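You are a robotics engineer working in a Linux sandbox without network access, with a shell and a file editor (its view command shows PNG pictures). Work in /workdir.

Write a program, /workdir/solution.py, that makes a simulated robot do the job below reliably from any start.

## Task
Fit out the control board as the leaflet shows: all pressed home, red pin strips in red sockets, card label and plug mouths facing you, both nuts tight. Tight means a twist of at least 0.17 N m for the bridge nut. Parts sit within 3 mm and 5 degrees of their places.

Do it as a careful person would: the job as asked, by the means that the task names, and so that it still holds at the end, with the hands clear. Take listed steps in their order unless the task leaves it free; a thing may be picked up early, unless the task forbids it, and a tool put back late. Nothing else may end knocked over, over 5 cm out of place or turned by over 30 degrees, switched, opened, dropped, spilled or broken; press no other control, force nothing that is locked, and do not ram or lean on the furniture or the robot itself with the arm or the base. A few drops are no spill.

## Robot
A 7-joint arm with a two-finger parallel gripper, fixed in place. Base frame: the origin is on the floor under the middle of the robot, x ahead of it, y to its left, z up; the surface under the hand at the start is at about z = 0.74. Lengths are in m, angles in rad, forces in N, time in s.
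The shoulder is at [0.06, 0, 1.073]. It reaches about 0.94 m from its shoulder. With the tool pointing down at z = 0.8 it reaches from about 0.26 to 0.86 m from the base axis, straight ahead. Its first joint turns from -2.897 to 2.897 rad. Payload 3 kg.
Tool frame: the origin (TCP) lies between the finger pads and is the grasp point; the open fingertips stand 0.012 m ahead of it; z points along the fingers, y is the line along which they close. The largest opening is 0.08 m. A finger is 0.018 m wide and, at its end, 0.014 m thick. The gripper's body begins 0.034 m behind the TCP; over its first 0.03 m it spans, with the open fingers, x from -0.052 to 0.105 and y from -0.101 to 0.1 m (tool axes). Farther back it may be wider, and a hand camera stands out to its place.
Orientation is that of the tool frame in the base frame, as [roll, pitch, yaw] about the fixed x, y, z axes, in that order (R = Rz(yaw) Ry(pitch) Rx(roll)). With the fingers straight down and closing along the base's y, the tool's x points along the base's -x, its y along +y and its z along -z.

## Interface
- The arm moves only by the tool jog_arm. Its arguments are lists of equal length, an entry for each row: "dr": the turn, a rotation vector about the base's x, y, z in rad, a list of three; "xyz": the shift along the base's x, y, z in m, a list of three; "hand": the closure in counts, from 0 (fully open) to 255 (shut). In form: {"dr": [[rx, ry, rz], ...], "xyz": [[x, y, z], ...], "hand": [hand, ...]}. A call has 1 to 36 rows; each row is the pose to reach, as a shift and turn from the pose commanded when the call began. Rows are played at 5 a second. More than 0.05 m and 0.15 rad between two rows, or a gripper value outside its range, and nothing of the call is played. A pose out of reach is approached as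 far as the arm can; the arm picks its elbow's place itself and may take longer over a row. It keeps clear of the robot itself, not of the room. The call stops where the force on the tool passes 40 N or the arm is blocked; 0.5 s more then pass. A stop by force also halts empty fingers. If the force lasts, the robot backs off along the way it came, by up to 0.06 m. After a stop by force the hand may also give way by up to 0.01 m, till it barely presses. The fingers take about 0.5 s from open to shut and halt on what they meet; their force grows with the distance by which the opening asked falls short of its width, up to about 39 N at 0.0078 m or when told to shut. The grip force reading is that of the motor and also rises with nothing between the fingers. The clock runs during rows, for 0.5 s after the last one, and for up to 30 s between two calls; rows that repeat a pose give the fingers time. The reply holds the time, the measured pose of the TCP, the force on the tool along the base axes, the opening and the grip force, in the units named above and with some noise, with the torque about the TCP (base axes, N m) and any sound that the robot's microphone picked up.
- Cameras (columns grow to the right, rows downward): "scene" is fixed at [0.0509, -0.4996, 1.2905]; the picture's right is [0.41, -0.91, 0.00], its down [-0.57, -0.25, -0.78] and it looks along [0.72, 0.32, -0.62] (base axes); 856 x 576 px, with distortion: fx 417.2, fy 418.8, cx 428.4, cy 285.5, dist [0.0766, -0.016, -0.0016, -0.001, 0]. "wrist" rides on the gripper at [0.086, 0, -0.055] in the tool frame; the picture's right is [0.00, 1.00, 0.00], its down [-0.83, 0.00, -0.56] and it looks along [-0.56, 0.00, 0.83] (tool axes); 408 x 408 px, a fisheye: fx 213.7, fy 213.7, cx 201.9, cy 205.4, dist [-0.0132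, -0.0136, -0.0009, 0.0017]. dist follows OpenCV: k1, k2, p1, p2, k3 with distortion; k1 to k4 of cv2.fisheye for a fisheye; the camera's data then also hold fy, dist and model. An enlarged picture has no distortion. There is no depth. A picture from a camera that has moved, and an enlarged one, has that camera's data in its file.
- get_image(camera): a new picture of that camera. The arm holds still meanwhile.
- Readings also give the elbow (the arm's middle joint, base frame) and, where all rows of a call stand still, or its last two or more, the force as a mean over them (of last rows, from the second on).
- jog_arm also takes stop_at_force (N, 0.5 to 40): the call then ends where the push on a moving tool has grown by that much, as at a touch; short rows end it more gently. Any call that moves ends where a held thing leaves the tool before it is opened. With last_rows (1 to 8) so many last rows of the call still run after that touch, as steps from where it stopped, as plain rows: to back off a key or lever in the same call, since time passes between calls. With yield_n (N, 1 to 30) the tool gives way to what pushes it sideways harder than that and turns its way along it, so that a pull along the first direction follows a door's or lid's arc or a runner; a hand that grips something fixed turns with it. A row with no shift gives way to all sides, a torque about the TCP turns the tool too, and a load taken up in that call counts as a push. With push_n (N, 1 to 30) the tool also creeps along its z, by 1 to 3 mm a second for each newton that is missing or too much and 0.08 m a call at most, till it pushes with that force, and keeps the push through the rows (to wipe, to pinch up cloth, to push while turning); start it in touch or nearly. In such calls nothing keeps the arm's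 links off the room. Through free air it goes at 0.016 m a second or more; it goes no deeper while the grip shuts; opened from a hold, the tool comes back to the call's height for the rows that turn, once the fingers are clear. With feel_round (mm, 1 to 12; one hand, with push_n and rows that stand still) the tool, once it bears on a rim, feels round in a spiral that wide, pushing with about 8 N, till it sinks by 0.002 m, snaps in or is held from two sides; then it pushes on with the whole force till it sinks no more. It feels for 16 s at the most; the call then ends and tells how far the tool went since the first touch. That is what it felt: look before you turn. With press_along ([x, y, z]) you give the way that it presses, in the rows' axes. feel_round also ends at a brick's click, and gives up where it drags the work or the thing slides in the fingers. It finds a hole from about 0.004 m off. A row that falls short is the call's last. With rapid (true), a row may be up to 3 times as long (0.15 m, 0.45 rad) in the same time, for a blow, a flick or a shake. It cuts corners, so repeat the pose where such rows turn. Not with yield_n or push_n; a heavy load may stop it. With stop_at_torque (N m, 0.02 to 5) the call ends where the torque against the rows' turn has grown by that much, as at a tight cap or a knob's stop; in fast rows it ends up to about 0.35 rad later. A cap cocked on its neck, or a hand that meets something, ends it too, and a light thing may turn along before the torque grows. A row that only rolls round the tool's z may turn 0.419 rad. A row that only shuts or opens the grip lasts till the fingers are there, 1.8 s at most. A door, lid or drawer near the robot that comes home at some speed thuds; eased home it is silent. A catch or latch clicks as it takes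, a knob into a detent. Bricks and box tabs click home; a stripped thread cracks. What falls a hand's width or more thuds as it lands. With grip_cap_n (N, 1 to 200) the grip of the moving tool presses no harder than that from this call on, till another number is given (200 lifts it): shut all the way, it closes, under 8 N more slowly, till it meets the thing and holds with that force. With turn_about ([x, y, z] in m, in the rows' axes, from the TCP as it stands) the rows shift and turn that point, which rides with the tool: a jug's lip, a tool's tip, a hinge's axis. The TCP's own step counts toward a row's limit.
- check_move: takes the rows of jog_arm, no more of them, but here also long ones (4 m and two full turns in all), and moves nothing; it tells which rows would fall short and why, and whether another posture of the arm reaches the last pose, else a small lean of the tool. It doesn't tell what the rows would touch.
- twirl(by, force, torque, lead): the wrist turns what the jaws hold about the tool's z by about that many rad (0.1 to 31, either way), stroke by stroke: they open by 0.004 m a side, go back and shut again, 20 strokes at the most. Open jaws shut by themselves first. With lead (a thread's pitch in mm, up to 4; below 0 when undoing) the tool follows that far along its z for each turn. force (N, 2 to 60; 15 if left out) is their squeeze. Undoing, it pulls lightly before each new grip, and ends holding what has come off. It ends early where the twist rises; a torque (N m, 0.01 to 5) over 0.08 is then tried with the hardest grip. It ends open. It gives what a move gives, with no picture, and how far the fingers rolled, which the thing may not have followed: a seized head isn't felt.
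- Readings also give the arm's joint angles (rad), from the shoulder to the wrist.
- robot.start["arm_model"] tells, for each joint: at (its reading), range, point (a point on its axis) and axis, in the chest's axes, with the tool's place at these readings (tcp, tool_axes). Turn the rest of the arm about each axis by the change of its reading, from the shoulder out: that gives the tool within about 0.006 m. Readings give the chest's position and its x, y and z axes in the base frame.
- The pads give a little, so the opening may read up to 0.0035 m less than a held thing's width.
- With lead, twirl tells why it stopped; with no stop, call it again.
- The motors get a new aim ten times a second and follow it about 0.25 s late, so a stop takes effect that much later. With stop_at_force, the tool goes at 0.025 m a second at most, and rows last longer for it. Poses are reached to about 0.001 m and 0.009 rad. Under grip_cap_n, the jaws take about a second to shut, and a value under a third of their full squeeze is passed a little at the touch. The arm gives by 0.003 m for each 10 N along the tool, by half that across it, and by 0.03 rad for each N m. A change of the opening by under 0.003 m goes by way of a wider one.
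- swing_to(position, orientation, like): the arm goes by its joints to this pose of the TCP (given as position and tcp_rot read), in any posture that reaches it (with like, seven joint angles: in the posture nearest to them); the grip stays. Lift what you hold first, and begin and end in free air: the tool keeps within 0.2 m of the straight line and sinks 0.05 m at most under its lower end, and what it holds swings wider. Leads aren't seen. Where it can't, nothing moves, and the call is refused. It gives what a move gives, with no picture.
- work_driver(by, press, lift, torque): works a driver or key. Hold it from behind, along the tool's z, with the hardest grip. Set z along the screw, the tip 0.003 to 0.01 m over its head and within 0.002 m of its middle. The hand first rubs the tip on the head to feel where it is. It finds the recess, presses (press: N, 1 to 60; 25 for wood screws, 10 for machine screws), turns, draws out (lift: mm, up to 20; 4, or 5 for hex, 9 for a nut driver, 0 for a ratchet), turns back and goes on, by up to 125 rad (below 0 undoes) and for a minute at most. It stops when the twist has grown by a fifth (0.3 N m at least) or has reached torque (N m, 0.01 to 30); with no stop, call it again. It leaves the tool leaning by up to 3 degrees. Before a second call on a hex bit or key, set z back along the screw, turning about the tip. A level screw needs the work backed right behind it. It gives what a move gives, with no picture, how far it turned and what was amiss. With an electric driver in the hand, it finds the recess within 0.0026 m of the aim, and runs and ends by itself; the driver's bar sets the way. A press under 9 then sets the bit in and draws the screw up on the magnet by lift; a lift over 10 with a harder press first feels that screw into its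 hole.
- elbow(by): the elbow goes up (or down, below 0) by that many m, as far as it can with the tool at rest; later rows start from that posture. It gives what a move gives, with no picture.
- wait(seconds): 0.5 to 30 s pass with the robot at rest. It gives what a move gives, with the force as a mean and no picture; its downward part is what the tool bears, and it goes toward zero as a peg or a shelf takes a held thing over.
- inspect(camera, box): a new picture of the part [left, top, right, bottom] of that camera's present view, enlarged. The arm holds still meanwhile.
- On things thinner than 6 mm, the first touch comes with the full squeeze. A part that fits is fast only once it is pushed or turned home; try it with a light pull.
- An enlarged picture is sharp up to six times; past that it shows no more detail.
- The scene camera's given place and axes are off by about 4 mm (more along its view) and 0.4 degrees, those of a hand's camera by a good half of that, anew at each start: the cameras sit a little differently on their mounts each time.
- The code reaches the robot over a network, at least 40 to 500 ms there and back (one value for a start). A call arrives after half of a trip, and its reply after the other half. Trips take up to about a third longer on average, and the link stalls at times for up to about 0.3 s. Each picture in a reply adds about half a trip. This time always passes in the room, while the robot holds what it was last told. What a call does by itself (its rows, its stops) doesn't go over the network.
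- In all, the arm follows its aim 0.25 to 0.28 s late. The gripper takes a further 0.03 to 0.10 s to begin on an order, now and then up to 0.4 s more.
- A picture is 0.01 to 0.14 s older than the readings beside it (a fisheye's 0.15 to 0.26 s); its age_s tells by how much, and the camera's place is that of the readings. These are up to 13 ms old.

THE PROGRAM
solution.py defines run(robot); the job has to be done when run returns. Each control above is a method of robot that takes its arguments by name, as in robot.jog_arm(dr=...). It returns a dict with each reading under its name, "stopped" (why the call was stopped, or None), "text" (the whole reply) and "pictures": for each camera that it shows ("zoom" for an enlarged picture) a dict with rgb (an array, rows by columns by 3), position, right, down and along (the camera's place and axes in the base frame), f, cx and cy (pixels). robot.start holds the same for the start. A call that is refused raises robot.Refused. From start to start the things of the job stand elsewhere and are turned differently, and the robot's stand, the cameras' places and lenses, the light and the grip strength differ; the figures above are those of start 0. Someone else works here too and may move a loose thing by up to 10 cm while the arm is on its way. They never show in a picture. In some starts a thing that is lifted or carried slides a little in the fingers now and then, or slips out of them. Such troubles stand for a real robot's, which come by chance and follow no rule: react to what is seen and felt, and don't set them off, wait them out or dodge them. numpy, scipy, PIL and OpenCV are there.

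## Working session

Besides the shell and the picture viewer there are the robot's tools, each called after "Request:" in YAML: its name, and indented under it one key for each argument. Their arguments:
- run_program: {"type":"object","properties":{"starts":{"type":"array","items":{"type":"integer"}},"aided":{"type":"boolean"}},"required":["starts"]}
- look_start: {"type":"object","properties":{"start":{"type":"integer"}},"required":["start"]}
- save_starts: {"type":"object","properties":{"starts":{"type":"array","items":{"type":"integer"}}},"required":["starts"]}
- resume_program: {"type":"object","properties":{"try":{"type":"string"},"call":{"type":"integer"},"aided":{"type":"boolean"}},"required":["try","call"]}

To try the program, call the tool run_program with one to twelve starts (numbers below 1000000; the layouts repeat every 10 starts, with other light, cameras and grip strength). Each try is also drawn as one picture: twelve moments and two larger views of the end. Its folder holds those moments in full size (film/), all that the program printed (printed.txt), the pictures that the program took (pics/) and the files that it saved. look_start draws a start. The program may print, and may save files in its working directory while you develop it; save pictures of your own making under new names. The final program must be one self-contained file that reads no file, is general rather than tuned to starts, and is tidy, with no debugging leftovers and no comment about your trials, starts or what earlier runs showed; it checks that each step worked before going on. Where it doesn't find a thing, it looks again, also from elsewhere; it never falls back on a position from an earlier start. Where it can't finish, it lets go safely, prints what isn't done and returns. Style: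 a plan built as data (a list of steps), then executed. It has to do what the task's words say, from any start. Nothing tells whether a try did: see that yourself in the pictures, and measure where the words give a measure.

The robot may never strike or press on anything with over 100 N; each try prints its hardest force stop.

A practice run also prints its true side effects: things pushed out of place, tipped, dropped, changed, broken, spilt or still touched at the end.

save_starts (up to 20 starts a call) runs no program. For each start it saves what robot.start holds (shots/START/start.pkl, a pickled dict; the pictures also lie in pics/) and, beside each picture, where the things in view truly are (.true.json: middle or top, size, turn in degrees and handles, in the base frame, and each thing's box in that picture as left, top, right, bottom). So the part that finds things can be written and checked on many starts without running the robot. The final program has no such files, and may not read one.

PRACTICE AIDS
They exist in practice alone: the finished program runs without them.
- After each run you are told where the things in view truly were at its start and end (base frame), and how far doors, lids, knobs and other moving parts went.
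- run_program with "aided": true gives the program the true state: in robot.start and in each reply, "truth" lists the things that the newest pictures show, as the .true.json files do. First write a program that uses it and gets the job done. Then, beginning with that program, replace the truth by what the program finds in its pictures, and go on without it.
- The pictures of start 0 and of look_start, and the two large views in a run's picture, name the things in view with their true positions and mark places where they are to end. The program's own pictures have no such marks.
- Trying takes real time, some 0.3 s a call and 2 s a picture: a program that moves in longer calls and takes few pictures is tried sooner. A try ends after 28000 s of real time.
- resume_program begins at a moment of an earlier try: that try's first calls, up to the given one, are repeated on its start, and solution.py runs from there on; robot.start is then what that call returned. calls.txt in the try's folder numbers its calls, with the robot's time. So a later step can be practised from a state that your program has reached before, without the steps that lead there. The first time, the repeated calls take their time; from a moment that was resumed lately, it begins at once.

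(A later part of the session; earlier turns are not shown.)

Request:
run_program:
  starts: [121,122,124,126]
  aided: true

```text
start 121: the program ran to its end; ended at 296 s after 140 calls; force stops 2, the hardest at 40 N; side effects: none; picture: runs/038_start121/film.png
truly, at the start (base frame, m): control board middle [0.646, 0.061, 0.77], turned -92.0 degrees; fan bridge middle [0.581, 0.333, 0.761], turned -90.0 degrees; blue stepper driver middle [0.829, 0.296, 0.751], turned 89.0 degrees; blue stepper driver middle [0.768, -0.011, 0.751], turned -17.0 degrees; blue stepper driver middle [0.531, 0.112, 0.751], turned -144.0 degrees; blue stepper driver middle [0.395, 0.245, 0.751], turned 150.0 degrees; gold stepper driver middle [0.754, 0.471, 0.751], turned -13.0 degrees; gold stepper driver middle [0.507, 0.424, 0.75], turned -161.0 degrees; red fuse middle [0.476, -0.273, 0.742], turned -118.0 degrees; blue fuse middle [0.708, -0.241, 0.746], turned -67.0 degrees; yellow fuse middle [0.542, -0.14, 0.746], turned 93.0 degrees; terminal plug middle [0.472, 0.083, 0.751], turned -174.0 degrees; terminal plug middle [0.479, -0.008, 0.751], turned 103.0 degrees; terminal plug middle [0.77, -0.074, 0.751], turned 33.0 degrees; plug-in relay middle [0.79, -0.309, 0.755], turned -64.0 degrees; radio module middle [0.732, -0.42, 0.748], turned -138.0 degrees
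truly, at the end (base frame, m): control board middle [0.646, 0.061, 0.77], turned -92.0 degrees; fan bridge middle [0.581, 0.333, 0.761], turned -90.0 degrees; blue stepper driver middle [0.531, 0.112, 0.751], turned -144.0 degrees; blue stepper driver middle [0.395, 0.245, 0.751], turned 150.0 degrees; gold stepper driver middle [0.507, 0.424, 0.75], turned -161.0 degrees; blue fuse middle [0.708, -0.241, 0.746], turned -67.0 degrees; terminal plug middle [0.472, 0.083, 0.751], turned -174.0 degrees; terminal plug middle [0.479, -0.008, 0.751], turned 103.0 degrees; plug-in relay middle [0.79, -0.309, 0.755], turned -64.0 degrees; radio module middle [0.732, -0.42, 0.748], turned -138.0 degrees; memory stick middle [0.581, -0.325, 0.764], turned -90.0 degrees; bridge nut middle [0.54, -0.376, 0.746], turned 65.0 degrees; control board fittings tray middle [0.651, -0.237, 0.748], turned -90.0 degrees
tilt-shut -0.14/-0/6 0.16/1/6 0.06/-0/6 -0.04/2/5 -0.24/-1/6 -0.14/0/5 0.06/-0/5 -0.04/1/6 -0.14/-0/6 0.06/-1/6
flat-ajar -0.10/-0/6 SPIKE 0.00/0/6 0.00/-0/5 0.00/0/5 SPIKE 0.00/0/5 0.00/0/5 0.10/-0/4 0.10/0/3 0.00/0/5 0.10/7/5
tilt-ajar -0.04/-0/6 0.06/1/8 0.06/-0/6 0.06/1/5 -0.14/-0/6 0.16/0/6 -0.04/1/6 -0.14/0/6 -0.14/-0/3 0.16/1/9
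Traceback (most recent call last):
  File "solution.py", line 2728, in run
    try: _run(Spy(robot))
         ~~~~^^^^^^^^^^^^
  File "solution.py", line 2625, in run
    if not job.carry_out(step):
           ~~~~~~~~~~~~~^^^^^^
  File "solution.py", line 2521, in carry_out
    if self.advance(step):
       ~~~~~~~~~~~~^^^^^^
  File "solution.py", line 2782, in advance
    try: return _advance(self, step)
                ~~~~~~~~^^^^^^^^^^^^
  File "solution.py", line 2548, in advance
    things, seat = self.candidates(step), self.seat(step)
                   ~~~~~~~~~~~~~~~^^^^^^
  File "solution.py", line 2535, in candidates
    self.lookout.survey(self.hints)
    ~~~~~~~~~~~~~~~~~~~^^^^^^^^^^^^
  File "solution.py", line 2649, in new
    try: r = old(self, *a, **k)
             ~~~^^^^^^^^^^^^^^^
  File "solution.py", line 1682, in survey
    self.refit_fixtures(wide, tiles)
    ~~~~~~~~~~~~~~~~~~~^^^^^^^^^^^^^
  File "solution.py", line 1663, in refit_fixtures
    self.feel_level(tiles)
    ~~~~~~~~~~~~~~~^^^^^^^
  File "solution.py", line 2810, in feel_level
    raise SystemExit
SystemExit
252 MB 296 s 6 cpu 24 pics

start 122: the program ran to its end; ended at 290 s after 142 calls; force stops 1, the hardest at 40 N; side effects: none; picture: runs/038_start122/film.png
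truly, at the start (base frame, m): control board middle [0.648, 0.103, 0.77], turned -95.0 degrees; fan bridge middle [0.5, 0.123, 0.747], turned 84.0 degrees; blue stepper driver middle [0.736, 0.571, 0.751], turned 19.0 degrees; blue stepper driver middle [0.634, 0.527, 0.751], turned 41.0 degrees; blue stepper driver middle [0.736, 0.528, 0.747], turned 179.0 degrees; blue stepper driver middle [0.754, 0.358, 0.755], turned -133.0 degrees; gold stepper driver middle [0.473, 0.296, 0.751], turned 103.0 degrees; gold stepper driver middle [0.667, 0.432, 0.755], turned 131.0 degrees; red fuse middle [0.401, -0.138, 0.742], turned 145.0 degrees; blue fuse middle [0.771, -0.029, 0.742], turned -139.0 degrees; yellow fuse middle [0.553, -0.283, 0.746], turned 146.0 degrees; terminal plug middle [0.674, -0.127, 0.755], turned 44.0 degrees; terminal plug middle [0.82, -0.204, 0.751], turned 180.0 degrees; terminal plug middle [0.776, 0.038, 0.751], turned 35.0 degrees; plug-in relay middle [0.638, -0.38, 0.755], turned -113.0 degrees; radio module middle [0.543, -0.145, 0.752], turned 117.0 degrees
truly, at the end (base frame, m): control board middle [0.648, 0.103, 0.77], turned -95.0 degrees; fan bridge middle [0.5, 0.123, 0.747], turned 84.0 degrees; blue stepper driver middle [0.736, 0.571, 0.751], turned 19.0 degrees; blue stepper driver middle [0.736, 0.528, 0.747], turned 179.0 degrees; gold stepper driver middle [0.473, 0.296, 0.751], turned 103.0 degrees; red fuse middle [0.401, -0.138, 0.742], turned 145.0 degrees; blue fuse middle [0.771, -0.029, 0.742], turned -139.0 degrees; terminal plug middle [0.674, -0.127, 0.755], turned 44.0 degrees; terminal plug middle [0.82, -0.204, 0.751], turned 180.0 degrees; plug-in relay middle [0.638, -0.38, 0.755], turned -113.0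 degrees; control board fittings tray middle [0.651, -0.187, 0.748], turned -90.0 degrees
tilt-shut -0.04/0/9 0.16/0/6 0.06/0/6 -0.14/1/5 -0.24/-1/5 -0.04/-0/6 -0.04/1/6 -0.14/0/6 0.06/4/3 0.06/1/6
flat-ajar -0.20/0/5 -0.20/1/5 0.00/1/5 -0.10/0/5 0.10/0/8 0.20/0/5 0.00/1/5 0.30/0/5 0.10/0/5 0.00/-0/6 SPIKE
tilt-ajar 0.06/-0/7 0.06/1/6 0.26/0/6 -0.04/-0/6 -0.14/0/3 -0.04/1/6 -0.14/-0/6 0.06/-0/7 0.06/0/9 -0.04/0/6
Traceback (most recent call last):
  File "solution.py", line 2728, in run
    try: _run(Spy(robot))
         ~~~~^^^^^^^^^^^^
  File "solution.py", line 2625, in run
    if not job.carry_out(step):
           ~~~~~~~~~~~~~^^^^^^
  File "solution.py", line 2521, in carry_out
    if self.advance(step):
       ~~~~~~~~~~~~^^^^^^
  File "solution.py", line 2782, in advance
    try: return _advance(self, step)
                ~~~~~~~~^^^^^^^^^^^^
  File "solution.py", line 2548, in advance
    things, seat = self.candidates(step), self.seat(step)
                   ~~~~~~~~~~~~~~~^^^^^^
  File "solution.py", line 2535, in candidates
    self.lookout.survey(self.hints)
    ~~~~~~~~~~~~~~~~~~~^^^^^^^^^^^^
  File "solution.py", line 2649, in new
    try: r = old(self, *a, **k)
             ~~~^^^^^^^^^^^^^^^
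  File "solution.py", line 1682, in survey
    self.refit_fixtures(wide, tiles)
    ~~~~~~~~~~~~~~~~~~~^^^^^^^^^^^^^
  File "solution.py", line 1663, in refit_fixtures
    self.feel_level(tiles)
    ~~~~~~~~~~~~~~~^^^^^^^
  File "solution.py", line 2810, in feel_level
    raise SystemExit
SystemExit
252 MB 290 s 6 cpu 24 pics

start 124: the program ran to its end; ended at 273 s after 140 calls; force stops 0; side effects: none; picture: runs/038_start124/film.png
truly, at the start (base frame, m): control board middle [0.684, 0.05, 0.77], turned -90.0 degrees; fan bridge middle [0.546, 0.304, 0.76], turned -87.0 degrees; blue stepper driver middle [0.735, 0.231, 0.755], turned 53.0 degrees; blue stepper driver middle [0.867, 0.355, 0.751], turned 33.0 degrees; blue stepper driver middle [0.82, 0.323, 0.751], turned -42.0 degrees; blue stepper driver middle [0.703, 0.535, 0.751], turned 61.0 degrees; gold stepper driver middle [0.536, 0.11, 0.751], turned 139.0 degrees; gold stepper driver middle [0.687, 0.296, 0.755], turned -143.0 degrees; red fuse middle [0.731, -0.09, 0.742], turned 96.0 degrees; blue fuse middle [0.505, 0.011, 0.742], turned -122.0 degrees; yellow fuse middle [0.546, -0.055, 0.742], turned -34.0 degrees; terminal plug middle [0.438, -0.015, 0.751], turned 130.0 degrees; terminal plug middle [0.617, -0.143, 0.75], turned -92.0 degrees; terminal plug middle [0.678, -0.144, 0.755], turned -120.0 degrees; plug-in relay middle [0.648, -0.409, 0.748], turned -178.0 degrees; radio module middle [0.478, -0.39, 0.748], turned -71.0 degrees
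truly, at the end (base frame, m): control board middle [0.684, 0.05, 0.77], turned -90.0 degrees; fan bridge middle [0.546, 0.304, 0.76], turned -87.0 degrees; blue stepper driver middle [0.735, 0.231, 0.755], turned 53.0 degrees; blue stepper driver middle [0.867, 0.355, 0.751], turned 33.0 degrees; blue stepper driver middle [0.82, 0.323, 0.751], turned -42.0 degrees; blue stepper driver middle [0.703, 0.535, 0.751], turned 61.0 degrees; gold stepper driver middle [0.536, 0.11, 0.751], turned 139.0 degrees; gold stepper driver middle [0.687, 0.296, 0.755], turned -143.0 degrees; red fuse middle [0.731, -0.09, 0.742], turned 96.0 degrees; blue fuse middle [0.505, 0.011, 0.742], turned -122.0 degrees; yellow fuse middle [0.546, -0.055, 0.742], turned -34.0 degrees; terminal plug middle [0.438, -0.015, 0.751], turned 130.0 degrees; terminal plug middle [0.617, -0.143, 0.75], turned -92.0 degrees; terminal plug middle [0.678, -0.144, 0.755], turned -120.0 degrees; plug-in relay middle [0.648, -0.409, 0.748], turned -178.0 degrees; radio module middle [0.478, -0.39, 0.748], turned -71.0 degrees
tilt-shut 0.06/0/6 0.16/0/5 0.06/-0/6 -0.04/1/6 0.06/1/6 -0.14/1/6 -0.14/0/6 -0.04/-0/6 -0.04/1/6 0.06/-0/6
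flat-ajar 0.10/-0/5 0.20/1/3 0.20/0/5 0.00/1/6 0.30/-0/3 -0.10/0/5 0.10/0/6 0.10/0/5 0.00/0/5 0.00/1/6
tilt-ajar 0.06/0/6 0.06/1/5 -0.04/0/6 -0.04/-0/3 -0.24/2/6 0.06/-0/6 -0.04/-0/6 0.16/0/6 -0.04/-0/6 -0.14/0/3
Traceback (most recent call last):
  File "solution.py", line 2728, in run
    try: _run(Spy(robot))
         ~~~~^^^^^^^^^^^^
  File "solution.py", line 2625, in run
    if not job.carry_out(step):
           ~~~~~~~~~~~~~^^^^^^
  File "solution.py", line 2521, in carry_out
    if self.advance(step):
       ~~~~~~~~~~~~^^^^^^
  File "solution.py", line 2782, in advance
    try: return _advance(self, step)
                ~~~~~~~~^^^^^^^^^^^^
  File "solution.py", line 2548, in advance
    things, seat = self.candidates(step), self.seat(step)
                   ~~~~~~~~~~~~~~~^^^^^^
  File "solution.py", line 2535, in candidates
    self.lookout.survey(self.hints)
    ~~~~~~~~~~~~~~~~~~~^^^^^^^^^^^^
  File "solution.py", line 2649, in new
    try: r = old(self, *a, **k)
             ~~~^^^^^^^^^^^^^^^
  File "solution.py", line 1682, in survey
    self.refit_fixtures(wide, tiles)
    ~~~~~~~~~~~~~~~~~~~^^^^^^^^^^^^^
  File "solution.py", line 1663, in refit_fixtures
    self.feel_level(tiles)
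    ~~~~~~~~~~~~~~~^^^^^^^
  File "solution.py", line 2810, in feel_level
    raise SystemExit
SystemExit
252 MB 272 s 6 cpu 24 pics

start 126: the program ran to its end; ended at 285 s after 138 calls; force stops 2, the hardest at 40 N; side effects: none; picture: runs/038_start126/film.png
truly, at the start (base frame, m): control board middle [0.519, -0.033, 0.77], turned 4.0 degrees; fan bridge middle [0.506, 0.216, 0.754], turned -89.0 degrees; blue stepper driver middle [0.83, 0.312, 0.751], turned 131.0 degrees; blue stepper driver middle [0.742, -0.007, 0.751], turned 14.0 degrees; blue stepper driver middle [0.749, 0.114, 0.751], turned -155.0 degrees; blue stepper driver middle [0.718, 0.166, 0.757], turned -22.0 degrees; gold stepper driver middle [0.594, 0.234, 0.755], turned -134.0 degrees; gold stepper driver middle [0.622, 0.375, 0.755], turned -173.0 degrees; red fuse middle [0.719, 0.051, 0.742], turned 98.0 degrees; blue fuse middle [0.767, -0.245, 0.742], turned -173.0 degrees; yellow fuse middle [0.718, -0.147, 0.742], turned -94.0 degrees; terminal plug middle [0.523, -0.38, 0.755], turned -57.0 degrees; terminal plug middle [0.659, 0.08, 0.751], turned -112.0 degrees; terminal plug middle [0.667, -0.307, 0.755], turned 176.0 degrees; plug-in relay middle [0.64, 0.125, 0.755], turned -41.0 degrees; radio module middle [0.512, -0.235, 0.753], turned 104.0 degrees
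truly, at the end (base frame, m): control board middle [0.519, -0.033, 0.77], turned 4.0 degrees; blue stepper driver middle [0.83, 0.312, 0.751], turned 131.0 degrees; blue stepper driver middle [0.742, -0.007, 0.751], turned 14.0 degrees; blue stepper driver middle [0.749, 0.114, 0.751], turned -155.0 degrees; blue stepper driver middle [0.718, 0.166, 0.757], turned -22.0 degrees; gold stepper driver middle [0.594, 0.234, 0.755], turned -134.0 degrees; gold stepper driver middle [0.622, 0.375, 0.755], turned -173.0 degrees; red fuse middle [0.719, 0.051, 0.742], turned 98.0 degrees; blue fuse middle [0.767, -0.245, 0.742], turned -173.0 degrees; yellow fuse middle [0.718, -0.147, 0.742], turned -94.0 degrees; terminal plug middle [0.523, -0.38, 0.755], turned -57.0 degrees; terminal plug middle [0.659, 0.08, 0.751], turned -112.0 degrees; terminal plug middle [0.667, -0.307, 0.755], turned 176.0 degrees; plug-in relay middle [0.64, 0.125, 0.755], turned -41.0 degrees; memory card middle [0.564, -0.346, 0.76], turned -85.0 degrees; memory stick middle [0.569, -0.404, 0.764], turned -85.0 degrees
tilt-shut -0.24/-0/6 -0.04/0/6 0.06/1/3 -0.24/-1/6 -0.04/1/4 -0.04/0/3 -0.04/0/6 0.06/1/6 -0.14/1/3 0.06/1/6
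flat-ajar 0.10/-0/3 0.00/2/5 0.10/1/5 -0.10/0/4 0.00/1/5 0.10/2/8 SPIKE 0.10/0/5 0.00/2/5 -0.10/0/8 SPIKE 0.00/3/5
tilt-ajar -0.14/0/6 -0.04/-0/8 -0.04/0/6 -0.04/-0/5 0.16/1/5 -0.04/1/6 -0.04/0/3 0.06/-0/6 -0.14/-1/5 0.06/0/3
Traceback (most recent call last):
  File "solution.py", line 2728, in run
    try: _run(Spy(robot))
         ~~~~^^^^^^^^^^^^
  File "solution.py", line 2625, in run
    if not job.carry_out(step):
           ~~~~~~~~~~~~~^^^^^^
  File "solution.py", line 2521, in carry_out
    if self.advance(step):
       ~~~~~~~~~~~~^^^^^^
  File "solution.py", line 2782, in advance
    try: return _advance(self, step)
                ~~~~~~~~^^^^^^^^^^^^
  File "solution.py", line 2548, in advance
    things, seat = self.candidates(step), self.seat(step)
                   ~~~~~~~~~~~~~~~^^^^^^
  File "solution.py", line 2535, in candidates
    self.lookout.survey(self.hints)
    ~~~~~~~~~~~~~~~~~~~^^^^^^^^^^^^
  File "solution.py", line 2649, in new
    try: r = old(self, *a, **k)
             ~~~^^^^^^^^^^^^^^^
  File "solution.py", line 1682, in survey
    self.refit_fixtures(wide, tiles)
    ~~~~~~~~~~~~~~~~~~~^^^^^^^^^^^^^
  File "solution.py", line 1663, in refit_fixtures
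    self.feel_level(tiles)
    ~~~~~~~~~~~~~~~^^^^^^^
  File "solution.py", line 2810, in feel_level
    raise SystemExit
SystemExit
252 MB 285 s 6 cpu 24 pics
```

```bash
cd /workdir; cat src/40_survey.py
```

```text
# ---------------------------------------------------------------- making sense of survey pictures

PLAN_CELL, PLAN_CORNER, PLAN_SIZE = 3 * MM, np.array([0.15, -0.84]), (330, 560)


def colour_cast(views):
    """The light's and the camera's tint, judged by the wooden table that fills most of the pictures."""
    tint = np.vstack([tints(view.rgb[::8, ::8]).reshape(-1, 2) for view in views])
    warmth = tint[:, 0] - tint[:, 1]
    return np.median(tint[(warmth > 0.3) & (warmth < 1.1)], axis=0) - WOOD_TINT


def colour_plan(views, height):
    """The colour maps of the table from above, each cell from the view that sees it finest."""
    cells = np.stack(np.meshgrid(*map(np.arange, PLAN_SIZE), indexing="ij"), -1) * PLAN_CELL + PLAN_CORNER
    points = np.c_[cells.reshape(-1, 2), np.full(cells[..., 0].size, height)]
    plan, finest = np.zeros((len(points), len(COLOURS)), np.uint8), np.zeros(len(points))
    for view in views:
        index = np.flatnonzero(view.shows(points))
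        detail = view.f / norm(points[index] - view.eye)
        index, detail = index[detail > finest[index]], detail[detail > finest[index]]
        plan[index], finest[index] = view.colours(points[index]), detail
    return {name: plan[:, k].reshape(PLAN_SIZE) / np.float32(255) for k, name in enumerate(COLOURS)}


def plan_cells(points):
    return np.round((np.asarray(points)[..., :2] - PLAN_CORNER) / PLAN_CELL).astype(np.int32)[..., ::-1]


def table_outline(plan):
    wood = cv2.morphologyEx((plan["wood"] > 0.6).astype(np.uint8), cv2.MORPH_OPEN, np.ones((9, 9)))
    wood = cv2.morphologyEx(wood, cv2.MORPH_CLOSE, np.ones((21, 21)))
    contours = cv2.findContours(wood, cv2.RETR_EXTERNAL, cv2.CHAIN_APPROX_SIMPLE)[0]
    corners = cv2.boxPoints(cv2.minAreaRect(max(contours, key=cv2.contourArea)))
    return corners[:, ::-1] * PLAN_CELL + PLAN_CORNER


def rectangle(x0, x1, y0, y1):
    return np.array([[x0, y0, 0], [x1, y0, 0], [x1, y1, 0], [x0, y1, 0]]) * MM


def best_rectangle(mask, inner, outer, yaws):
    """The level pose at which the mask best fills the inner rectangle and leaves the rest of the outer one."""
    half = int(norm(outer).max() / PLAN_CELL) + 2
    best = (-1, None)
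    for yaw in yaws:
        areas = np.zeros((2, 2 * half + 1, 2 * half + 1), np.float32)
        for area, corners in zip(areas, (inner, outer)):
            cells = (corners @ turn("z", yaw).T)[:, 1::-1] / PLAN_CELL + half
            cv2.fillConvexPoly(area, np.round(cells * 16).astype(np.int32), 1, shift=4)
        around = areas[1] - areas[0]
        kernel = areas[0] / areas[0].sum() - 0.5 * around / around.sum()
        scores = cv2.filter2D(mask.astype(np.float32), -1, kernel, borderType=cv2.BORDER_CONSTANT)
        cell = np.unravel_index(scores.argmax(), scores.shape)
        if scores[cell] > best[0]:
            best = scores[cell], pose(turn("z", yaw), (*(np.array(cell) * PLAN_CELL + PLAN_CORNER), 0))
    return best


def find_fixtures(plan, table, views, tiles, level):
    """The board, the trays and the leaflet; None for one that isn't found."""
    free = cv2.fillConvexPoly(np.zeros(PLAN_SIZE, np.float32), plan_cells(table), 1)

    def place(mask, wide, deep, yaws, kinds, offsets):
        inner = rectangle(-wide / 2, wide / 2, -deep / 2, deep / 2)
        outer = rectangle(-wide / 2 - 15, wide / 2 + 15, -deep / 2 - 15, deep / 2 + 15)
        score, T = best_rectangle(mask * free, inner, outer, yaws)
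        if score < 0.4:
            return None
        cv2.fillConvexPoly(free, plan_cells(apply(T, outer)), 0)
        T = shifted(T, level * UP)
        near = [view for view in tiles if view.inside(apply(T, inner * [[[0]], [[0.8]]]).reshape(-1, 3)).any()]
        trials = [(match(kind.shape, fit(kind.shape, T @ offset, near, 2 * ROUGH[::2], ON_TABLE), near), kind)
                  for kind in kinds for offset in offsets]
        best, kind = max(trials, key=lambda trial: trial[0].edges + trial[0].colour)
        return Thing(kind, fit(kind.shape, best.T, near, ROUGH, ON_TABLE))

    covered = [pose(turn("z", yaw), (0, y * MM, 0)) for yaw in (0, 180) for y in (-22, 0, 22)]     # the bridge hides a strip
    found = {BOARD: place(plan["green"], 230, 135, range(0, 180, 2), [BOARD], covered)}
    trays = [DRIVER_TRAY, FITTINGS_TRAY]
    for _ in range(2):
        thing = place(plan["grey"], 250, 250, range(0, 90, 2), trays, [pose(turn("z", 90 * k)) for k in range(4)])
        if thing:
            found[thing.kind] = thing
            trays.remove(thing.kind)
    found.update(dict.fromkeys(trays))
    paper = np.maximum(plan["white"], plan["grey"]) * free
    score, T = best_rectangle(paper, rectangle(-205, 205, 0, 15), rectangle(-245, 245, -18, 15), range(-130, -49, 2))
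    T = shifted(T, (level + 7 * MM) * UP) @ pose(turn("x", -LEAFLET_LEAN))
    T = fit(LEAFLET.shape, T, views + tiles, np.r_[4 * ROUGH, ROUGH[3:]], ON_TABLE)
    found[LEAFLET] = Thing(LEAFLET, T) if score > 0.4 else None
    return found


def foot_of(leaflet, level):
    T = leaflet.T @ pose(turn("x", LEAFLET_LEAN))
    return Thing(LEAFLET_FOOT, pose(T[:3, :3], (*T[:2, 3], level)))


def find_bridge(views, things, level):
    """The bridge's pose from its orange plate, which may lie aslant on something."""
    plan = colour_plan(views, level + 14 * MM)
    mask = plan["orange"].copy()
    for thing in things:
        if thing.kind is LEAFLET:
            cv2.fillConvexPoly(mask, plan_cells(apply(foot_of(thing, level).T, rectangle(-300, 300, 0, 600))), 0)
    mask = np.maximum(mask, plan["black"] * cv2.dilate(cv2.erode(mask, np.ones((3, 3))), np.ones((17, 17))))
    score, T = best_rectangle(mask, rectangle(-116, 116, -22, 22), rectangle(-131, 131, -37, 37), range(0, 180, 2))
    if score < 0.4:
        return None
    T = shifted(T, (level + 11 * MM) * UP)
    near = [view for view in views if view.inside(apply(T, BRIDGE.shape.corners)).any()]
    starts = [fit(BRIDGE.shape, T @ pose(turn("x", roll)), near, 2.5 * ROUGH[::2]) for roll in (0, -15, 15)]
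    return best_match(BRIDGE, starts, near, ())


def silhouette(view, points):
    return cv2.convexHull(np.round(np.clip(view.pixels(points), -4000, 4000)).astype(np.int32))


def strays(view, things, table, level):
    """Places in a view where something shows that none of the known things explains, with its size in mm squared."""
    size, scale = view.rgb.shape[:2], view.scale(view.on_plane(np.array(view.rgb.shape[1::-1]) / 2, level))
    hues = [COLOURS.index(name) for name in ("blue", "purple", "red", "green", "yellow")]
    known = np.zeros((len(COLOURS), *size), np.uint8)
    busy, covered, circuit = np.zeros((3, *size), np.uint8)
    for thing in things:
        if thing.kind not in (BOARD, DRIVER_TRAY, FITTINGS_TRAY):
            cv2.fillConvexPoly(covered, silhouette(view, apply(thing.T, thing.kind.shape.corners)), 1)
            continue
        cv2.fillConvexPoly(circuit if thing.kind is BOARD else known[-1], silhouette(view, apply(thing.T, thing.kind.solids[0].corners)), 1)
        for solid in thing.kind.solids[1:]:
            for mask in (busy, known[COLOURS.index(solid.colour)]):
                cv2.fillConvexPoly(mask, silhouette(view, apply(thing.T, solid.corners)), 1)

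    def kernel(mm):
        return cv2.getStructuringElement(cv2.MORPH_ELLIPSE, (2 * max(1, round(mm * MM * scale / 2)) + 1,) * 2)

    def opened(mask, mm):
        return cv2.morphologyEx(mask.astype(np.uint8), cv2.MORPH_OPEN, kernel(mm))

    light, colours = view.rgb.max(-1), colour_maps(cv2.GaussianBlur(view.rgb, (0, 0), 0.7), view.camera.cast, view.usual)
    pcb = np.median(light[circuit > 0]) if circuit.any() else 0
    odd = np.zeros(size, np.uint8)
    for k in hues:
        hued = (colours[..., k] > 170) & (cv2.dilate(known[k], kernel(4)) == 0)
        if COLOURS[k] == "green":
            hued &= (cv2.dilate(circuit, kernel(6)) == 0) | (light > 1.7 * pcb)
        odd |= opened(hued, 3)
    busy = cv2.dilate(busy, kernel(7))
    odd |= opened((circuit > 0) & (busy == 0) & (colours[..., COLOURS.index("metal")] > 200) & (light > 1.3 * pcb), 8)
    gy, gx = np.gradient(view.soft, axis=(0, 1))
    edges = (np.sqrt(gx * gx + gy * gy).max(-1) > 0.055) & (busy == 0) & (circuit == 0)
    edges &= cv2.dilate(covered, kernel(7)) == 0
    odd |= opened(cv2.morphologyEx(edges.astype(np.uint8), cv2.MORPH_CLOSE, kernel(14)), 8)
    ground = view.on_plane(np.stack(np.meshgrid(np.arange(0, size[1], 4), np.arange(0, size[0], 4)), -1), level)
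    valid = view.shows(ground.reshape(-1, 3)).reshape(ground.shape[:2]) & (inset_in(table, ground) > 12 * MM)
    valid &= view.f / norm(ground - view.eye) > 600
    valid = cv2.erode(cv2.resize(valid.astype(np.uint8), size[::-1], interpolation=cv2.INTER_NEAREST), np.ones((11, 11)))
    odd = cv2.morphologyEx(odd * valid * (cv2.dilate(covered, kernel(5)) == 0), cv2.MORPH_CLOSE, kernel(5))
    places = []
    for contour in cv2.findContours(odd, cv2.RETR_EXTERNAL, cv2.CHAIN_APPROX_NONE)[0]:
        ground = view.on_plane(contour[:, 0], level + 11 * MM)[:, :2].astype(np.float32)
        (x, y), sides, angle = cv2.minAreaRect(ground)
        area = cv2.contourArea(cv2.convexHull(ground)) / MM ** 2
        if area > 30 and min(sides) > 3 * MM:
            along, length = bearing(angle + 90 * (sides[1] > sides[0])), max(sides)
            places += [(np.array([x, y, level + 11 * MM]) + t * along, area) for t in spaced(-length / 2, length / 2, 26 * MM)]
    return places


def inset_in(corners, points):
    """How far points lie inside a convex outline."""
    inward = unit(np.roll(corners, -1, 0) - corners)[:, ::-1] * [-1, 1]
    inward *= np.sign(inward[0] @ (corners.mean(0) - corners[0]))
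    return (points[..., :2] @ inward.T - (corners * inward).sum(1)).min(-1)
```

```bash
cd /workdir; cat src/90_job.py src/70_hands.py
```

```text
# ---------------------------------------------------------------- the job

@dataclass(eq=False)
class Step:
    """A kind of part and its place on the board, in mm: the height of the socket's mouth, and of the part's tips once home."""
    kind: Kind
    x: float
    y: float
    mouth: float
    home: float


PLAN = [
    *[Step(BLUE_DRIVER, x, DRIVER_ROW, 20.6, 14.4) for x in (-75, -45, -15, 15)],
    *[Step(GOLD_DRIVER, x, DRIVER_ROW, 20.6, 14.4) for x in (45, 75)],
    *[Step(kind, x, FUSE_ROW, 20.9, 14.6) for kind, x in zip(FUSES, COLUMNS)],
    *[Step(PLUG, x, PLUG_ROW, 20.9, 12.9) for x in COLUMNS],
    Step(STICK, 94, -46, 19.3, 13.2),
    Step(CARD, 88, -2, 23.9, 11.8),
    Step(RADIO, 55, -42, 20.5, 14.3),
    Step(RELAY, 16, -44, 21, 13.3),
    Step(BRIDGE, 0, DRIVER_ROW, STUD, SHOULDER),
    *[Step(NUT, POST * side, DRIVER_ROW, STUD, 46.8) for side in SIDES],
]
MOVES_PER_STEP, SEARCHES_PER_STEP = 20, 4


def sits_at(thing, seat):
    """Whether a loose thing stands in or on its socket, the right way round."""
    square = degrees_apart(thing.T, seat) < 12 if thing.kind.handed else alike(thing.kind, thing.T, seat, 12)
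    return square and norm((thing.T - seat)[:2, 3]) < 2 * MM and thing.T[2, 3] - seat[2, 3] < 7 * MM


class Job:
    def __init__(self, robot):
        self.world = World()
        self.arm = Arm(robot, self.world)
        self.lookout, self.handler = Lookout(self.arm), Handler(self.arm)
        self.planner = Planner(self.world, self.arm.chain)
        self.stale = True       # whether the table needs looking over
        self.hints = []         # points where the part of the present step may have been left
        self.begun = False      # whether it has been brought to its socket and not yet been made fast
        self.searches = 0       # how often it has been looked for in vain

    def seat(self, step):
        return self.world.fixtures[BOARD].T @ pose(p=np.array([step.x, step.y, step.home]) * MM)

    def carry_out(self, step):
        """Work at a step till it is done; says whether it is. Whatever goes wrong, the hand is cleared and the table looked over."""
        self.hints, self.begun, self.searches, self.planner.chosen = [], False, 0, []
        for _ in range(MOVES_PER_STEP):
            try:
                if self.advance(step):
                    return True
            except Exception as trouble:
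                print(f"{step.kind.name}: {trouble}")
                self.stale = True
                self.handler.clear_hand()
            if self.searches > SEARCHES_PER_STEP:
                break
        return False

    def candidates(self, step):
        """The loose things that will do for a step, with their poses and the board's made sure of."""
        world = self.world
        if self.stale or not any(thing.kind is step.kind for thing in world.loose):
            self.lookout.survey(self.hints)
            self.stale = False
        things = [thing for thing in world.loose if thing.kind is step.kind]
        if not things:
            self.searches += 1
            raise Trouble("not in sight")
        for thing in [world.fixtures[BOARD], *things]:
            if not thing.exact or step.kind is BRIDGE:  # once in the hand, the bridge hides the board
                self.lookout.examine(thing)
        return things

    def advance(self, step):
        """Make one move toward a step's end; says whether that is reached."""
        things, seat = self.candidates(step), self.seat(step)
        seated = [thing for thing in things if sits_at(thing, seat)]
        if seated and (self.begun or step.kind is NUT):
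            self.begun = False
            self.world.loose.remove(seated[0])
            self.finish(Thing(step.kind, min(seat, reversed_pose(seat), key=lambda T: degrees_apart(T, seated[0].T)), True))
            return True
        move = self.planner.next_move(things, seat)
        if move is None:
            self.world.loose = [thing for thing in self.world.loose if thing not in things]
            self.hints, self.searches = [thing.middle for thing in things], self.searches + 1
            raise Trouble("no way to take hold of it")
        if move.way != "socket":
            self.rearrange(move)
            return False
        self.handler.take(move)
        self.hints, self.begun = [apply(seat, step.kind.shape.middle)], True
        self.insert(move.goal, (step.mouth - step.home) * MM)
        self.finish(Thing(step.kind, move.goal, True))
        return True

    def rearrange(self, move):
        """Bring a thing to where it can be taken better, and see how it has come to lie."""
        handler, kind = self.handler, move.thing.kind
        if move.way in ("drag", "rake"):
            handler.slide(move)
        elif move.way == "holder":
            depth = self.world.holders(kind)[0][1]
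            handler.take(move)
            handler.slip_in(move.goal, depth, depth / 2)
            handler.leave()
        else:
            handler.take(move)
            handler.set_down(move.goal)
        if kind is BRIDGE:
            self.world.loose.append(Thing(kind, pose(settled(kind, move.goal), move.goal[:3, 3])))
        else:
            self.lookout.take_stock([Place(apply(move.goal, kind.shape.middle))])

    def insert(self, seat, depth):
        handler, board = self.handler, self.world.fixtures[BOARD]
        if self.arm.load.kind is NUT:
            handler.slip_in(seat, depth, 3 * MM, board)
        elif self.arm.load.kind is BRIDGE:
            handler.slip_in(seat, depth, depth - 3 * MM)
            handler.release()
        else:
            handler.press_home(seat, depth)

    def finish(self, thing):
        """Make fast a thing that sits in its place, and see that it is so."""
        self.world.fitted.append(thing)
        try:
            if not self.made_fast(thing):
                raise Trouble("it doesn't sit right")
        except Exception:
            self.world.fitted.remove(thing)
            raise

    def made_fast(self, thing):
        handler, lookout = self.handler, self.lookout
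        if thing.kind is NUT:
            self.world.fixtures[BOARD].exact = False
            handler.tighten(thing)
            lookout.examine(self.world.fixtures[BOARD])
        if thing.kind in (NUT, BRIDGE):
            return lookout.sits_right(thing)
        for doubted in (False, True, True):
            home = handler.press_top(thing)
            if home and lookout.sits_right(thing, doubted):
                return True
        return home and "snap" in self.arm.sounds


def run(robot):
    job = Job(robot)
    for number, step in enumerate(PLAN):
        if not job.carry_out(step):
            print("Not done:", ", ".join(step.kind.name for step in PLAN[number:]))
            return
    print("The board is fitted out.")


# ---------------------------------------------------------------- handling things

APPROACH, HOVER = 30 * MM, 12 * MM
NUT_TORQUE = 0.22   # N m
FEELERS = np.array([(0, 0, 0), (0, 1, 0), (0, -1, 0), (1, 0, 0), (-1, 0, 0), (0, 2, 0), (0, -2, 0), (2, 0, 0), (-2, 0, 0)]) * 0.9 * MM
IN_HAND = np.array([1e-6, 1e-6, 1e-6, 2e-7, 1e-7, 0.005])
SLIDES = np.arange(0, 13, 3) * MM
SPIRALS = [0, 2, 3, 4]


class Handler:
    """Takes things, sets them down and presses them in, checking each part of that."""

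    def __init__(self, arm):
        self.arm, self.world = arm, arm.world
        self.taken = None   # the move that brought the load into the hand

    def tool_for(self, T):
        """The tool's pose that gives the load a pose."""
        return T @ inverse(self.arm.load.T)

    def carried(self):
        return Thing(self.arm.load.kind, self.arm.T @ self.arm.load.T)

    def come_over(self, move):
        """Stand above a thing and see that it is still there; gives the small correction to its place."""
        arm, thing, shape = self.arm, move.thing, move.thing.kind.shape
        arm.asked = move.opening
        arm.travel(shifted(move.start @ move.pinch.G, APPROACH * UP))
        screens = self.world.screens(thing.middle, thing)
        view = arm.close_view(thing.middle, min(shape.radius + 10 * MM, 0.06))
        T = fit(shape, thing.T, thing.views + [view], FINE, UPRIGHT, screens=screens)
        seen, off = match(shape, T, [view], screens), (apply(T, shape.middle) - thing.middle) * [1, 1, 0]
        self.world.loose.remove(thing)
        if seen.length > 40 and seen.edges < 0.45 or norm(off) > 1.5 * MM:
            raise Trouble(f"the {thing.kind.name} isn't where it was")
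        return off

    def descend(self, goal, slack):
        """Go straight down to a pose, feeling for anything in the way higher than slack above it."""
        arm = self.arm
        stopped = arm.jog(arm.plumb(goal), stop_at_force=LIGHT)
        if stopped and arm.T[2, 3] - goal[2, 3] > slack:
            raise Trouble(f"something is in the hand's way: {stopped}")

    def weight(self, rows=4):
        self.arm.rest(rows)
        return -self.arm.force[2]

    def check_grip(self):
        width = self.taken.pinch.width
        if not max(0.6 * width - 1.5 * MM, 0.7 * MM) < self.arm.opening < width + 2 * MM:
            raise Trouble(f"the grip on the {self.taken.thing.kind.name} failed")

    def lower_round(self, move, tool, empty):
        """Bring the open fingers down round a thing, close to the ground if need be but never onto it."""
        arm = self.arm
        gap = hand_gap(move.start @ move.pinch.G, self.world.heights(), finger_points(move.pinch.width, move.opening))
        self.descend(tool, 2.5 * MM)
        ground = arm.T[2, 3] if -arm.force[2] < empty - 0.8 else tool[2, 3] - max(gap, CLEARANCE / 2)
        if move.thing.tilt < 45:
            arm.stand_off(max(ground + CLEARANCE, tool[2, 3] - 0.6 * MM))
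        elif tool[2, 3] - ground < 2.5 * MM:
            arm.stand_off(ground, max(tool[2, 3], ground + CLEARANCE) + 0.7 * MM)

    def grip(self, move, tool, squeeze):
        """Shut the jaws; the thing is taken to have the same pose to the tool as planned, but for the tool's miss."""
        arm = self.arm
        try:
            arm.shut(squeeze)
            self.check_grip()
        except Trouble:
            arm.let_go(move.opening)
            raise
        off = inverse(arm.T) @ tool
        off = pose(turn("y", np.degrees(rotvec(off[:3, :3])[1])), off[:3, 3] * [1, 0, 1])
        arm.load = Thing(move.thing.kind, off @ inverse(move.pinch.G))

    def comes_alone(self, empty):
        """Lift the load; if its tray comes along, put both back."""
        arm, start = self.arm, self.arm.aim
        for height in (HOVER, APPROACH):
            above = shifted(start, height * UP)
            arm.play(arm.plumb(above, 3 * MM) + [above] * 2)
            if arm.load.kind is not BRIDGE and -arm.force[2] > empty + 1 and self.weight(8) > empty + 1:
                arm.jog(arm.plumb(start), stop_at_force=LIGHT)
                return False
        return True

    def take(self, move):
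        """Take a thing up. One that is caught in its tray is prised out, the hand's heel holding the tray down."""
        arm, caught = self.arm, self.world.caught(move.thing)
        tool, self.taken = shifted(move.start, self.come_over(move)) @ move.pinch.G, move
        empty, ticklish = self.weight(), move.way == "table" and move.cost >= EASY_CARRY
        for _ in range(5 if caught else 1):
            self.lower_round(move, tool, empty)
            self.grip(move, tool, SOFT_SQUEEZE if ticklish else FULL_SQUEEZE)
            if caught:
                stroke = [levered(arm.aim, share) for share in np.linspace(0, 1, 19)[1:]]
                arm.play(stroke + stroke[-1:] * 3, push_n=5, press_along=[0, 0, -1])
            if self.comes_alone(empty):
                return self.check_grip()
            arm.let_go(move.opening)
            arm.play(straight(arm.aim, shifted(tool, HOVER * UP), 3 * MM))
        self.world.snags.append(move.thing.middle)
        raise Trouble("it is caught in its tray")

    def slide(self, move):
        """Move a thing along the ground: drag it under the shut fingertips, or rake it with an open finger."""
        arm, way = self.arm, (move.goal - move.start)[:3, 3]
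        tool = shifted(move.start, self.come_over(move)) @ move.pinch.G
        if move.way == "drag":
            self.descend(shifted(tool, MM * UP), 2.5 * MM)
            arm.push(LIGHT, 8)
            arm.play(straight(arm.aim, shifted(arm.aim, way), 2.5 * MM), push_n=LIGHT)
            arm.push(1, 6)
        else:
            self.lower_round(move, tool, self.weight())
            arm.play(straight(arm.aim, shifted(arm.aim, way), 2 * MM), stop_at_force=LIGHT)
            arm.play(straight(arm.aim, shifted(arm.aim, -3 * MM * unit(way))) * 2)
        arm.rise(APPROACH)

    def release(self):
        self.arm.let_go(self.taken.pinch.width + 2 * RELEASE)
        self.arm.rise(APPROACH)

    def leave(self):
        """Let go of a load that rests on something, with the fingers clear of the ground."""
        arm, width = self.arm, self.taken.pinch.width
        if hand_gap(arm.T, self.world.heights(), finger_points(width, width + 2 * RELEASE)) < 1.2 * MM:
            arm.stand_off(arm.T[2, 3])
        self.release()

    def set_down(self, goal):
        arm = self.arm
        arm.travel(shifted(self.tool_for(goal), APPROACH * UP))
        self.check_grip()
        self.descend(shifted(self.tool_for(goal), 1.5 * MM * UP), 15 * MM)
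        arm.push(2, 8)
        self.leave()

    def check_load(self, view):
        """Follow a thing that has slid down in the fingers; a view from nearly straight above can't tell that."""
        arm, load = self.arm, self.carried()
        if degrees_between(load.middle - view.eye, -UP) < 30:
            return
        shape, closing = load.kind.shape, arm.T[:3, 1]
        axes = np.c_[np.cross(closing, UP), closing, UP]
        fits = (fit(shape, shifted(load.T, -slide * UP), [view], np.r_[ROUGH, FINE], IN_HAND, axes) for slide in SLIDES)
        planned, *others = (match(shape, T, [view]) for T in fits)
        best = max(planned, *others, key=lambda seen: seen.score + (0.3 * abs(seen.score) + 15) * (seen is planned))
        if best.edges < 0.45:
            raise Trouble(f"the {load.kind.name} doesn't sit right in the fingers")
        if best.T[2, 3] < load.T[2, 3] - 1.5 * MM:
            arm.load.T = inverse(arm.T) @ best.T

    def check_fixture(self, fixture, view):
        """See that a board or tray has stayed in place; gives the little that it is off."""
        load, shape = self.carried(), fixture.kind.shape
        screens = self.world.screens(load.middle, fixture) + [(load.T, *load.kind.shape.core)]
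        T = fit(shape, fixture.T, [view], np.r_[ROUGH[3:], FINE], ON_TABLE * [1, 1, 1e-5, 1, 1, 1], screens=screens)
        if match(shape, T, [view], screens).edges < 0.55 or norm((T - fixture.T)[:3, 3]) > 1.5 * MM:
            fixture.exact = False
            raise Trouble(f"the {fixture.kind.name} isn't where it was")
        return (T - fixture.T)[:3, 3]

    def hover(self, mouth, fixture=None):
        """Bring the load over an opening and look at both; gives the load's pose at the mouth."""
        arm = self.arm
        arm.travel(self.tool_for(shifted(mouth, HOVER * UP)))
        self.check_grip()
        view = arm.close_view(self.carried().middle - 0.5 * HOVER * UP, min(arm.load.kind.shape.radius + 16 * MM, 0.06))
        self.check_load(view)
        return shifted(mouth, self.check_fixture(fixture, view)) if fixture else mouth

    def slip_in(self, seat, depth, enough, fixture=None):
        """Feel the load into a roomy opening whose mouth is depth above its seat, till it has sunk far enough."""
        arm, mouth = self.arm, self.hover(shifted(seat, depth * UP), fixture)
        for feeler in FEELERS:
            self.descend(self.tool_for(shifted(mouth, mouth[:3, :3] @ feeler * [1, 1, 0] + 1.5 * MM * UP)), 6 * MM)
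            arm.push(LIGHT, 8 + int(enough / MM))
            if mouth[2, 3] - self.carried().T[2, 3] > enough:
                arm.push(2, 6, yield_n=1)
                return
            arm.push(1, 4)
            arm.rise(3 * MM)
        raise Trouble(f"the {arm.load.kind.name} doesn't go in")

    def is_fast(self):
        """Whether the load withstands a light pull; if not, it has come up a little."""
        arm = self.arm
        return bool(arm.jog(arm.plumb(shifted(arm.aim, 9 * MM * UP), 1.5 * MM), stop_at_force=2.5))

    def press_home(self, seat, depth):
        """Press the load into its socket, and let go once it has snapped in or sticks in the right place."""
        arm = self.arm
        for spiral in SPIRALS:
            mouth = self.hover(shifted(seat, depth * UP), self.world.fixtures[BOARD])
            arm.sounds = ""
            self.descend(self.tool_for(shifted(mouth, 1.5 * MM * UP)), 6 * MM)
            if spiral:
                arm.jog([arm.aim] * 10, push_n=FIRM, press_along=[0, 0, -1], feel_round=spiral)
            else:
                arm.push(6, 6, yield_n=1)
                arm.push(FIRM, 14, yield_n=1)
            arm.push(2, 8, yield_n=1)
            if "snap" in arm.sounds or norm((self.carried().T - mouth)[:2, 3]) < 1.8 * MM and self.is_fast():
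                return self.release()
            arm.rise(HOVER)
        raise Trouble(f"the {arm.load.kind.name} doesn't go in")

    def come_down_on(self, point, yaw, opening):
        """Bring the empty hand straight above a point, with a yaw or its reverse; gives its pose at the point."""
        arm, heights = self.arm, self.world.heights()
        tools = sorted((pose(downward(yaw + flip), point) for flip in (0, 180)), key=lambda T: degrees_apart(T, arm.T))
        above = shifted(tools[0], APPROACH * UP)
        arm.asked = opening
        if norm((above - arm.T)[:2, 3]) < 0.03 and degrees_apart(above, arm.T) < 26:
            arm.play(straight(arm.aim, above, 8 * MM))
            return tools[0]
        tool = next((T for T in tools if heights.gap(apply(T, BODY_POINTS), heights.wide) > 0 and arm.chain.reaches(T, heights)), tools[0])
        arm.travel(shifted(tool, APPROACH * UP))
        return tool

    def press_top(self, thing):
        """Press on a thing in its socket with the shut fingertips, so that it sits square; says whether it is home."""
        arm = self.arm
        top = apply(thing.T, [0, 0, thing.kind.shape.corners[:, 2].max()]) + FINGERTIP * UP
        tool = self.come_down_on(top, heading(thing.T[:3, 0]), 0)
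        arm.play(arm.plumb(shifted(tool, 10 * MM * UP), 5 * MM)[:-2])
        if arm.jog(arm.plumb(shifted(tool, -4 * MM * UP), 1.3 * MM), stop_at_force=LIGHT):
            arm.push(6, 4, yield_n=1)
            arm.push(FIRM, 10, yield_n=1)
            arm.push(2, 6, yield_n=1)
        excess = arm.T[2, 3] - top[2]
        arm.rise(APPROACH)
        return abs(excess) < 1.8 * MM

    def tighten(self, nut):
        """Run a nut that sits on its stud down to its seat, till the twist rises."""
        arm, grip = self.arm, apply(nut.T, [0, 0, 16.5 * MM])
        if not arm.load:
            self.descend(self.come_down_on(grip, heading(grip), 36 * MM), 2.5 * MM)
        stud = arm.T[:2, 3]
        for _ in range(6):
            stopped = arm.heed(arm.robot.twirl(by=25, force=NUT_SQUEEZE, torque=NUT_TORQUE, lead=1))
            arm.asked, arm.load = arm.opening, None
            if "torque asked" in str(stopped):
                return arm.rise(APPROACH)
            if arm.opening < 25 * MM or norm((arm.T[:3, 3] - grip)[:2]) > 8 * MM:
                break
            self.descend(pose(downward(yaw_of(arm.T)), (*stud, grip[2])), 2.5 * MM)
        raise Trouble("it doesn't come tight")

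    def put_back(self):
        """Stand the load in the holder that it came from."""
        self.slip_in(self.taken.start, 6 * MM, 3 * MM)
        self.leave()

    def set_aside(self):
        move = self.taken
        place = spare_place(self.world, self.arm.chain, move.thing, move.start, inverse(self.arm.load.T), move.opening)
        self.set_down(move.start if place is None else place)

    def lower(self):
        """Let go of the load where it first touches something below."""
        arm = self.arm
        room = hand_gap(arm.T, self.world.heights(), finger_points(arm.opening)) - 2 * CLEARANCE
        arm.jog(arm.plumb(shifted(arm.aim, -max(room, 0) * UP)), stop_at_force=LIGHT)
        self.leave()

    def clear_hand(self):
        """Leave the load in the safest place that can be had, and lift the hand clear."""
        arm = self.arm
        arm.jog([arm.aim] * 3)
        if arm.load and arm.opening > 0.5 * MM and not self.is_fast():
            held = arm.load.kind.holders and self.taken.thing.tilt < 45
            for way in [self.put_back] * bool(held) + [self.set_aside, self.lower]:
                with suppress(Trouble):
                    if arm.load and arm.opening > 0.5 * MM:
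                        arm.rise(HOVER)
                        way()
        if arm.load:
            with suppress(Trouble):
                arm.let_go(self.taken.pinch.width + 2 * RELEASE)
        arm.jog(arm.plumb(shifted(arm.aim, APPROACH * UP), 4 * MM), grip_cap_n=FULL_SQUEEZE)
```

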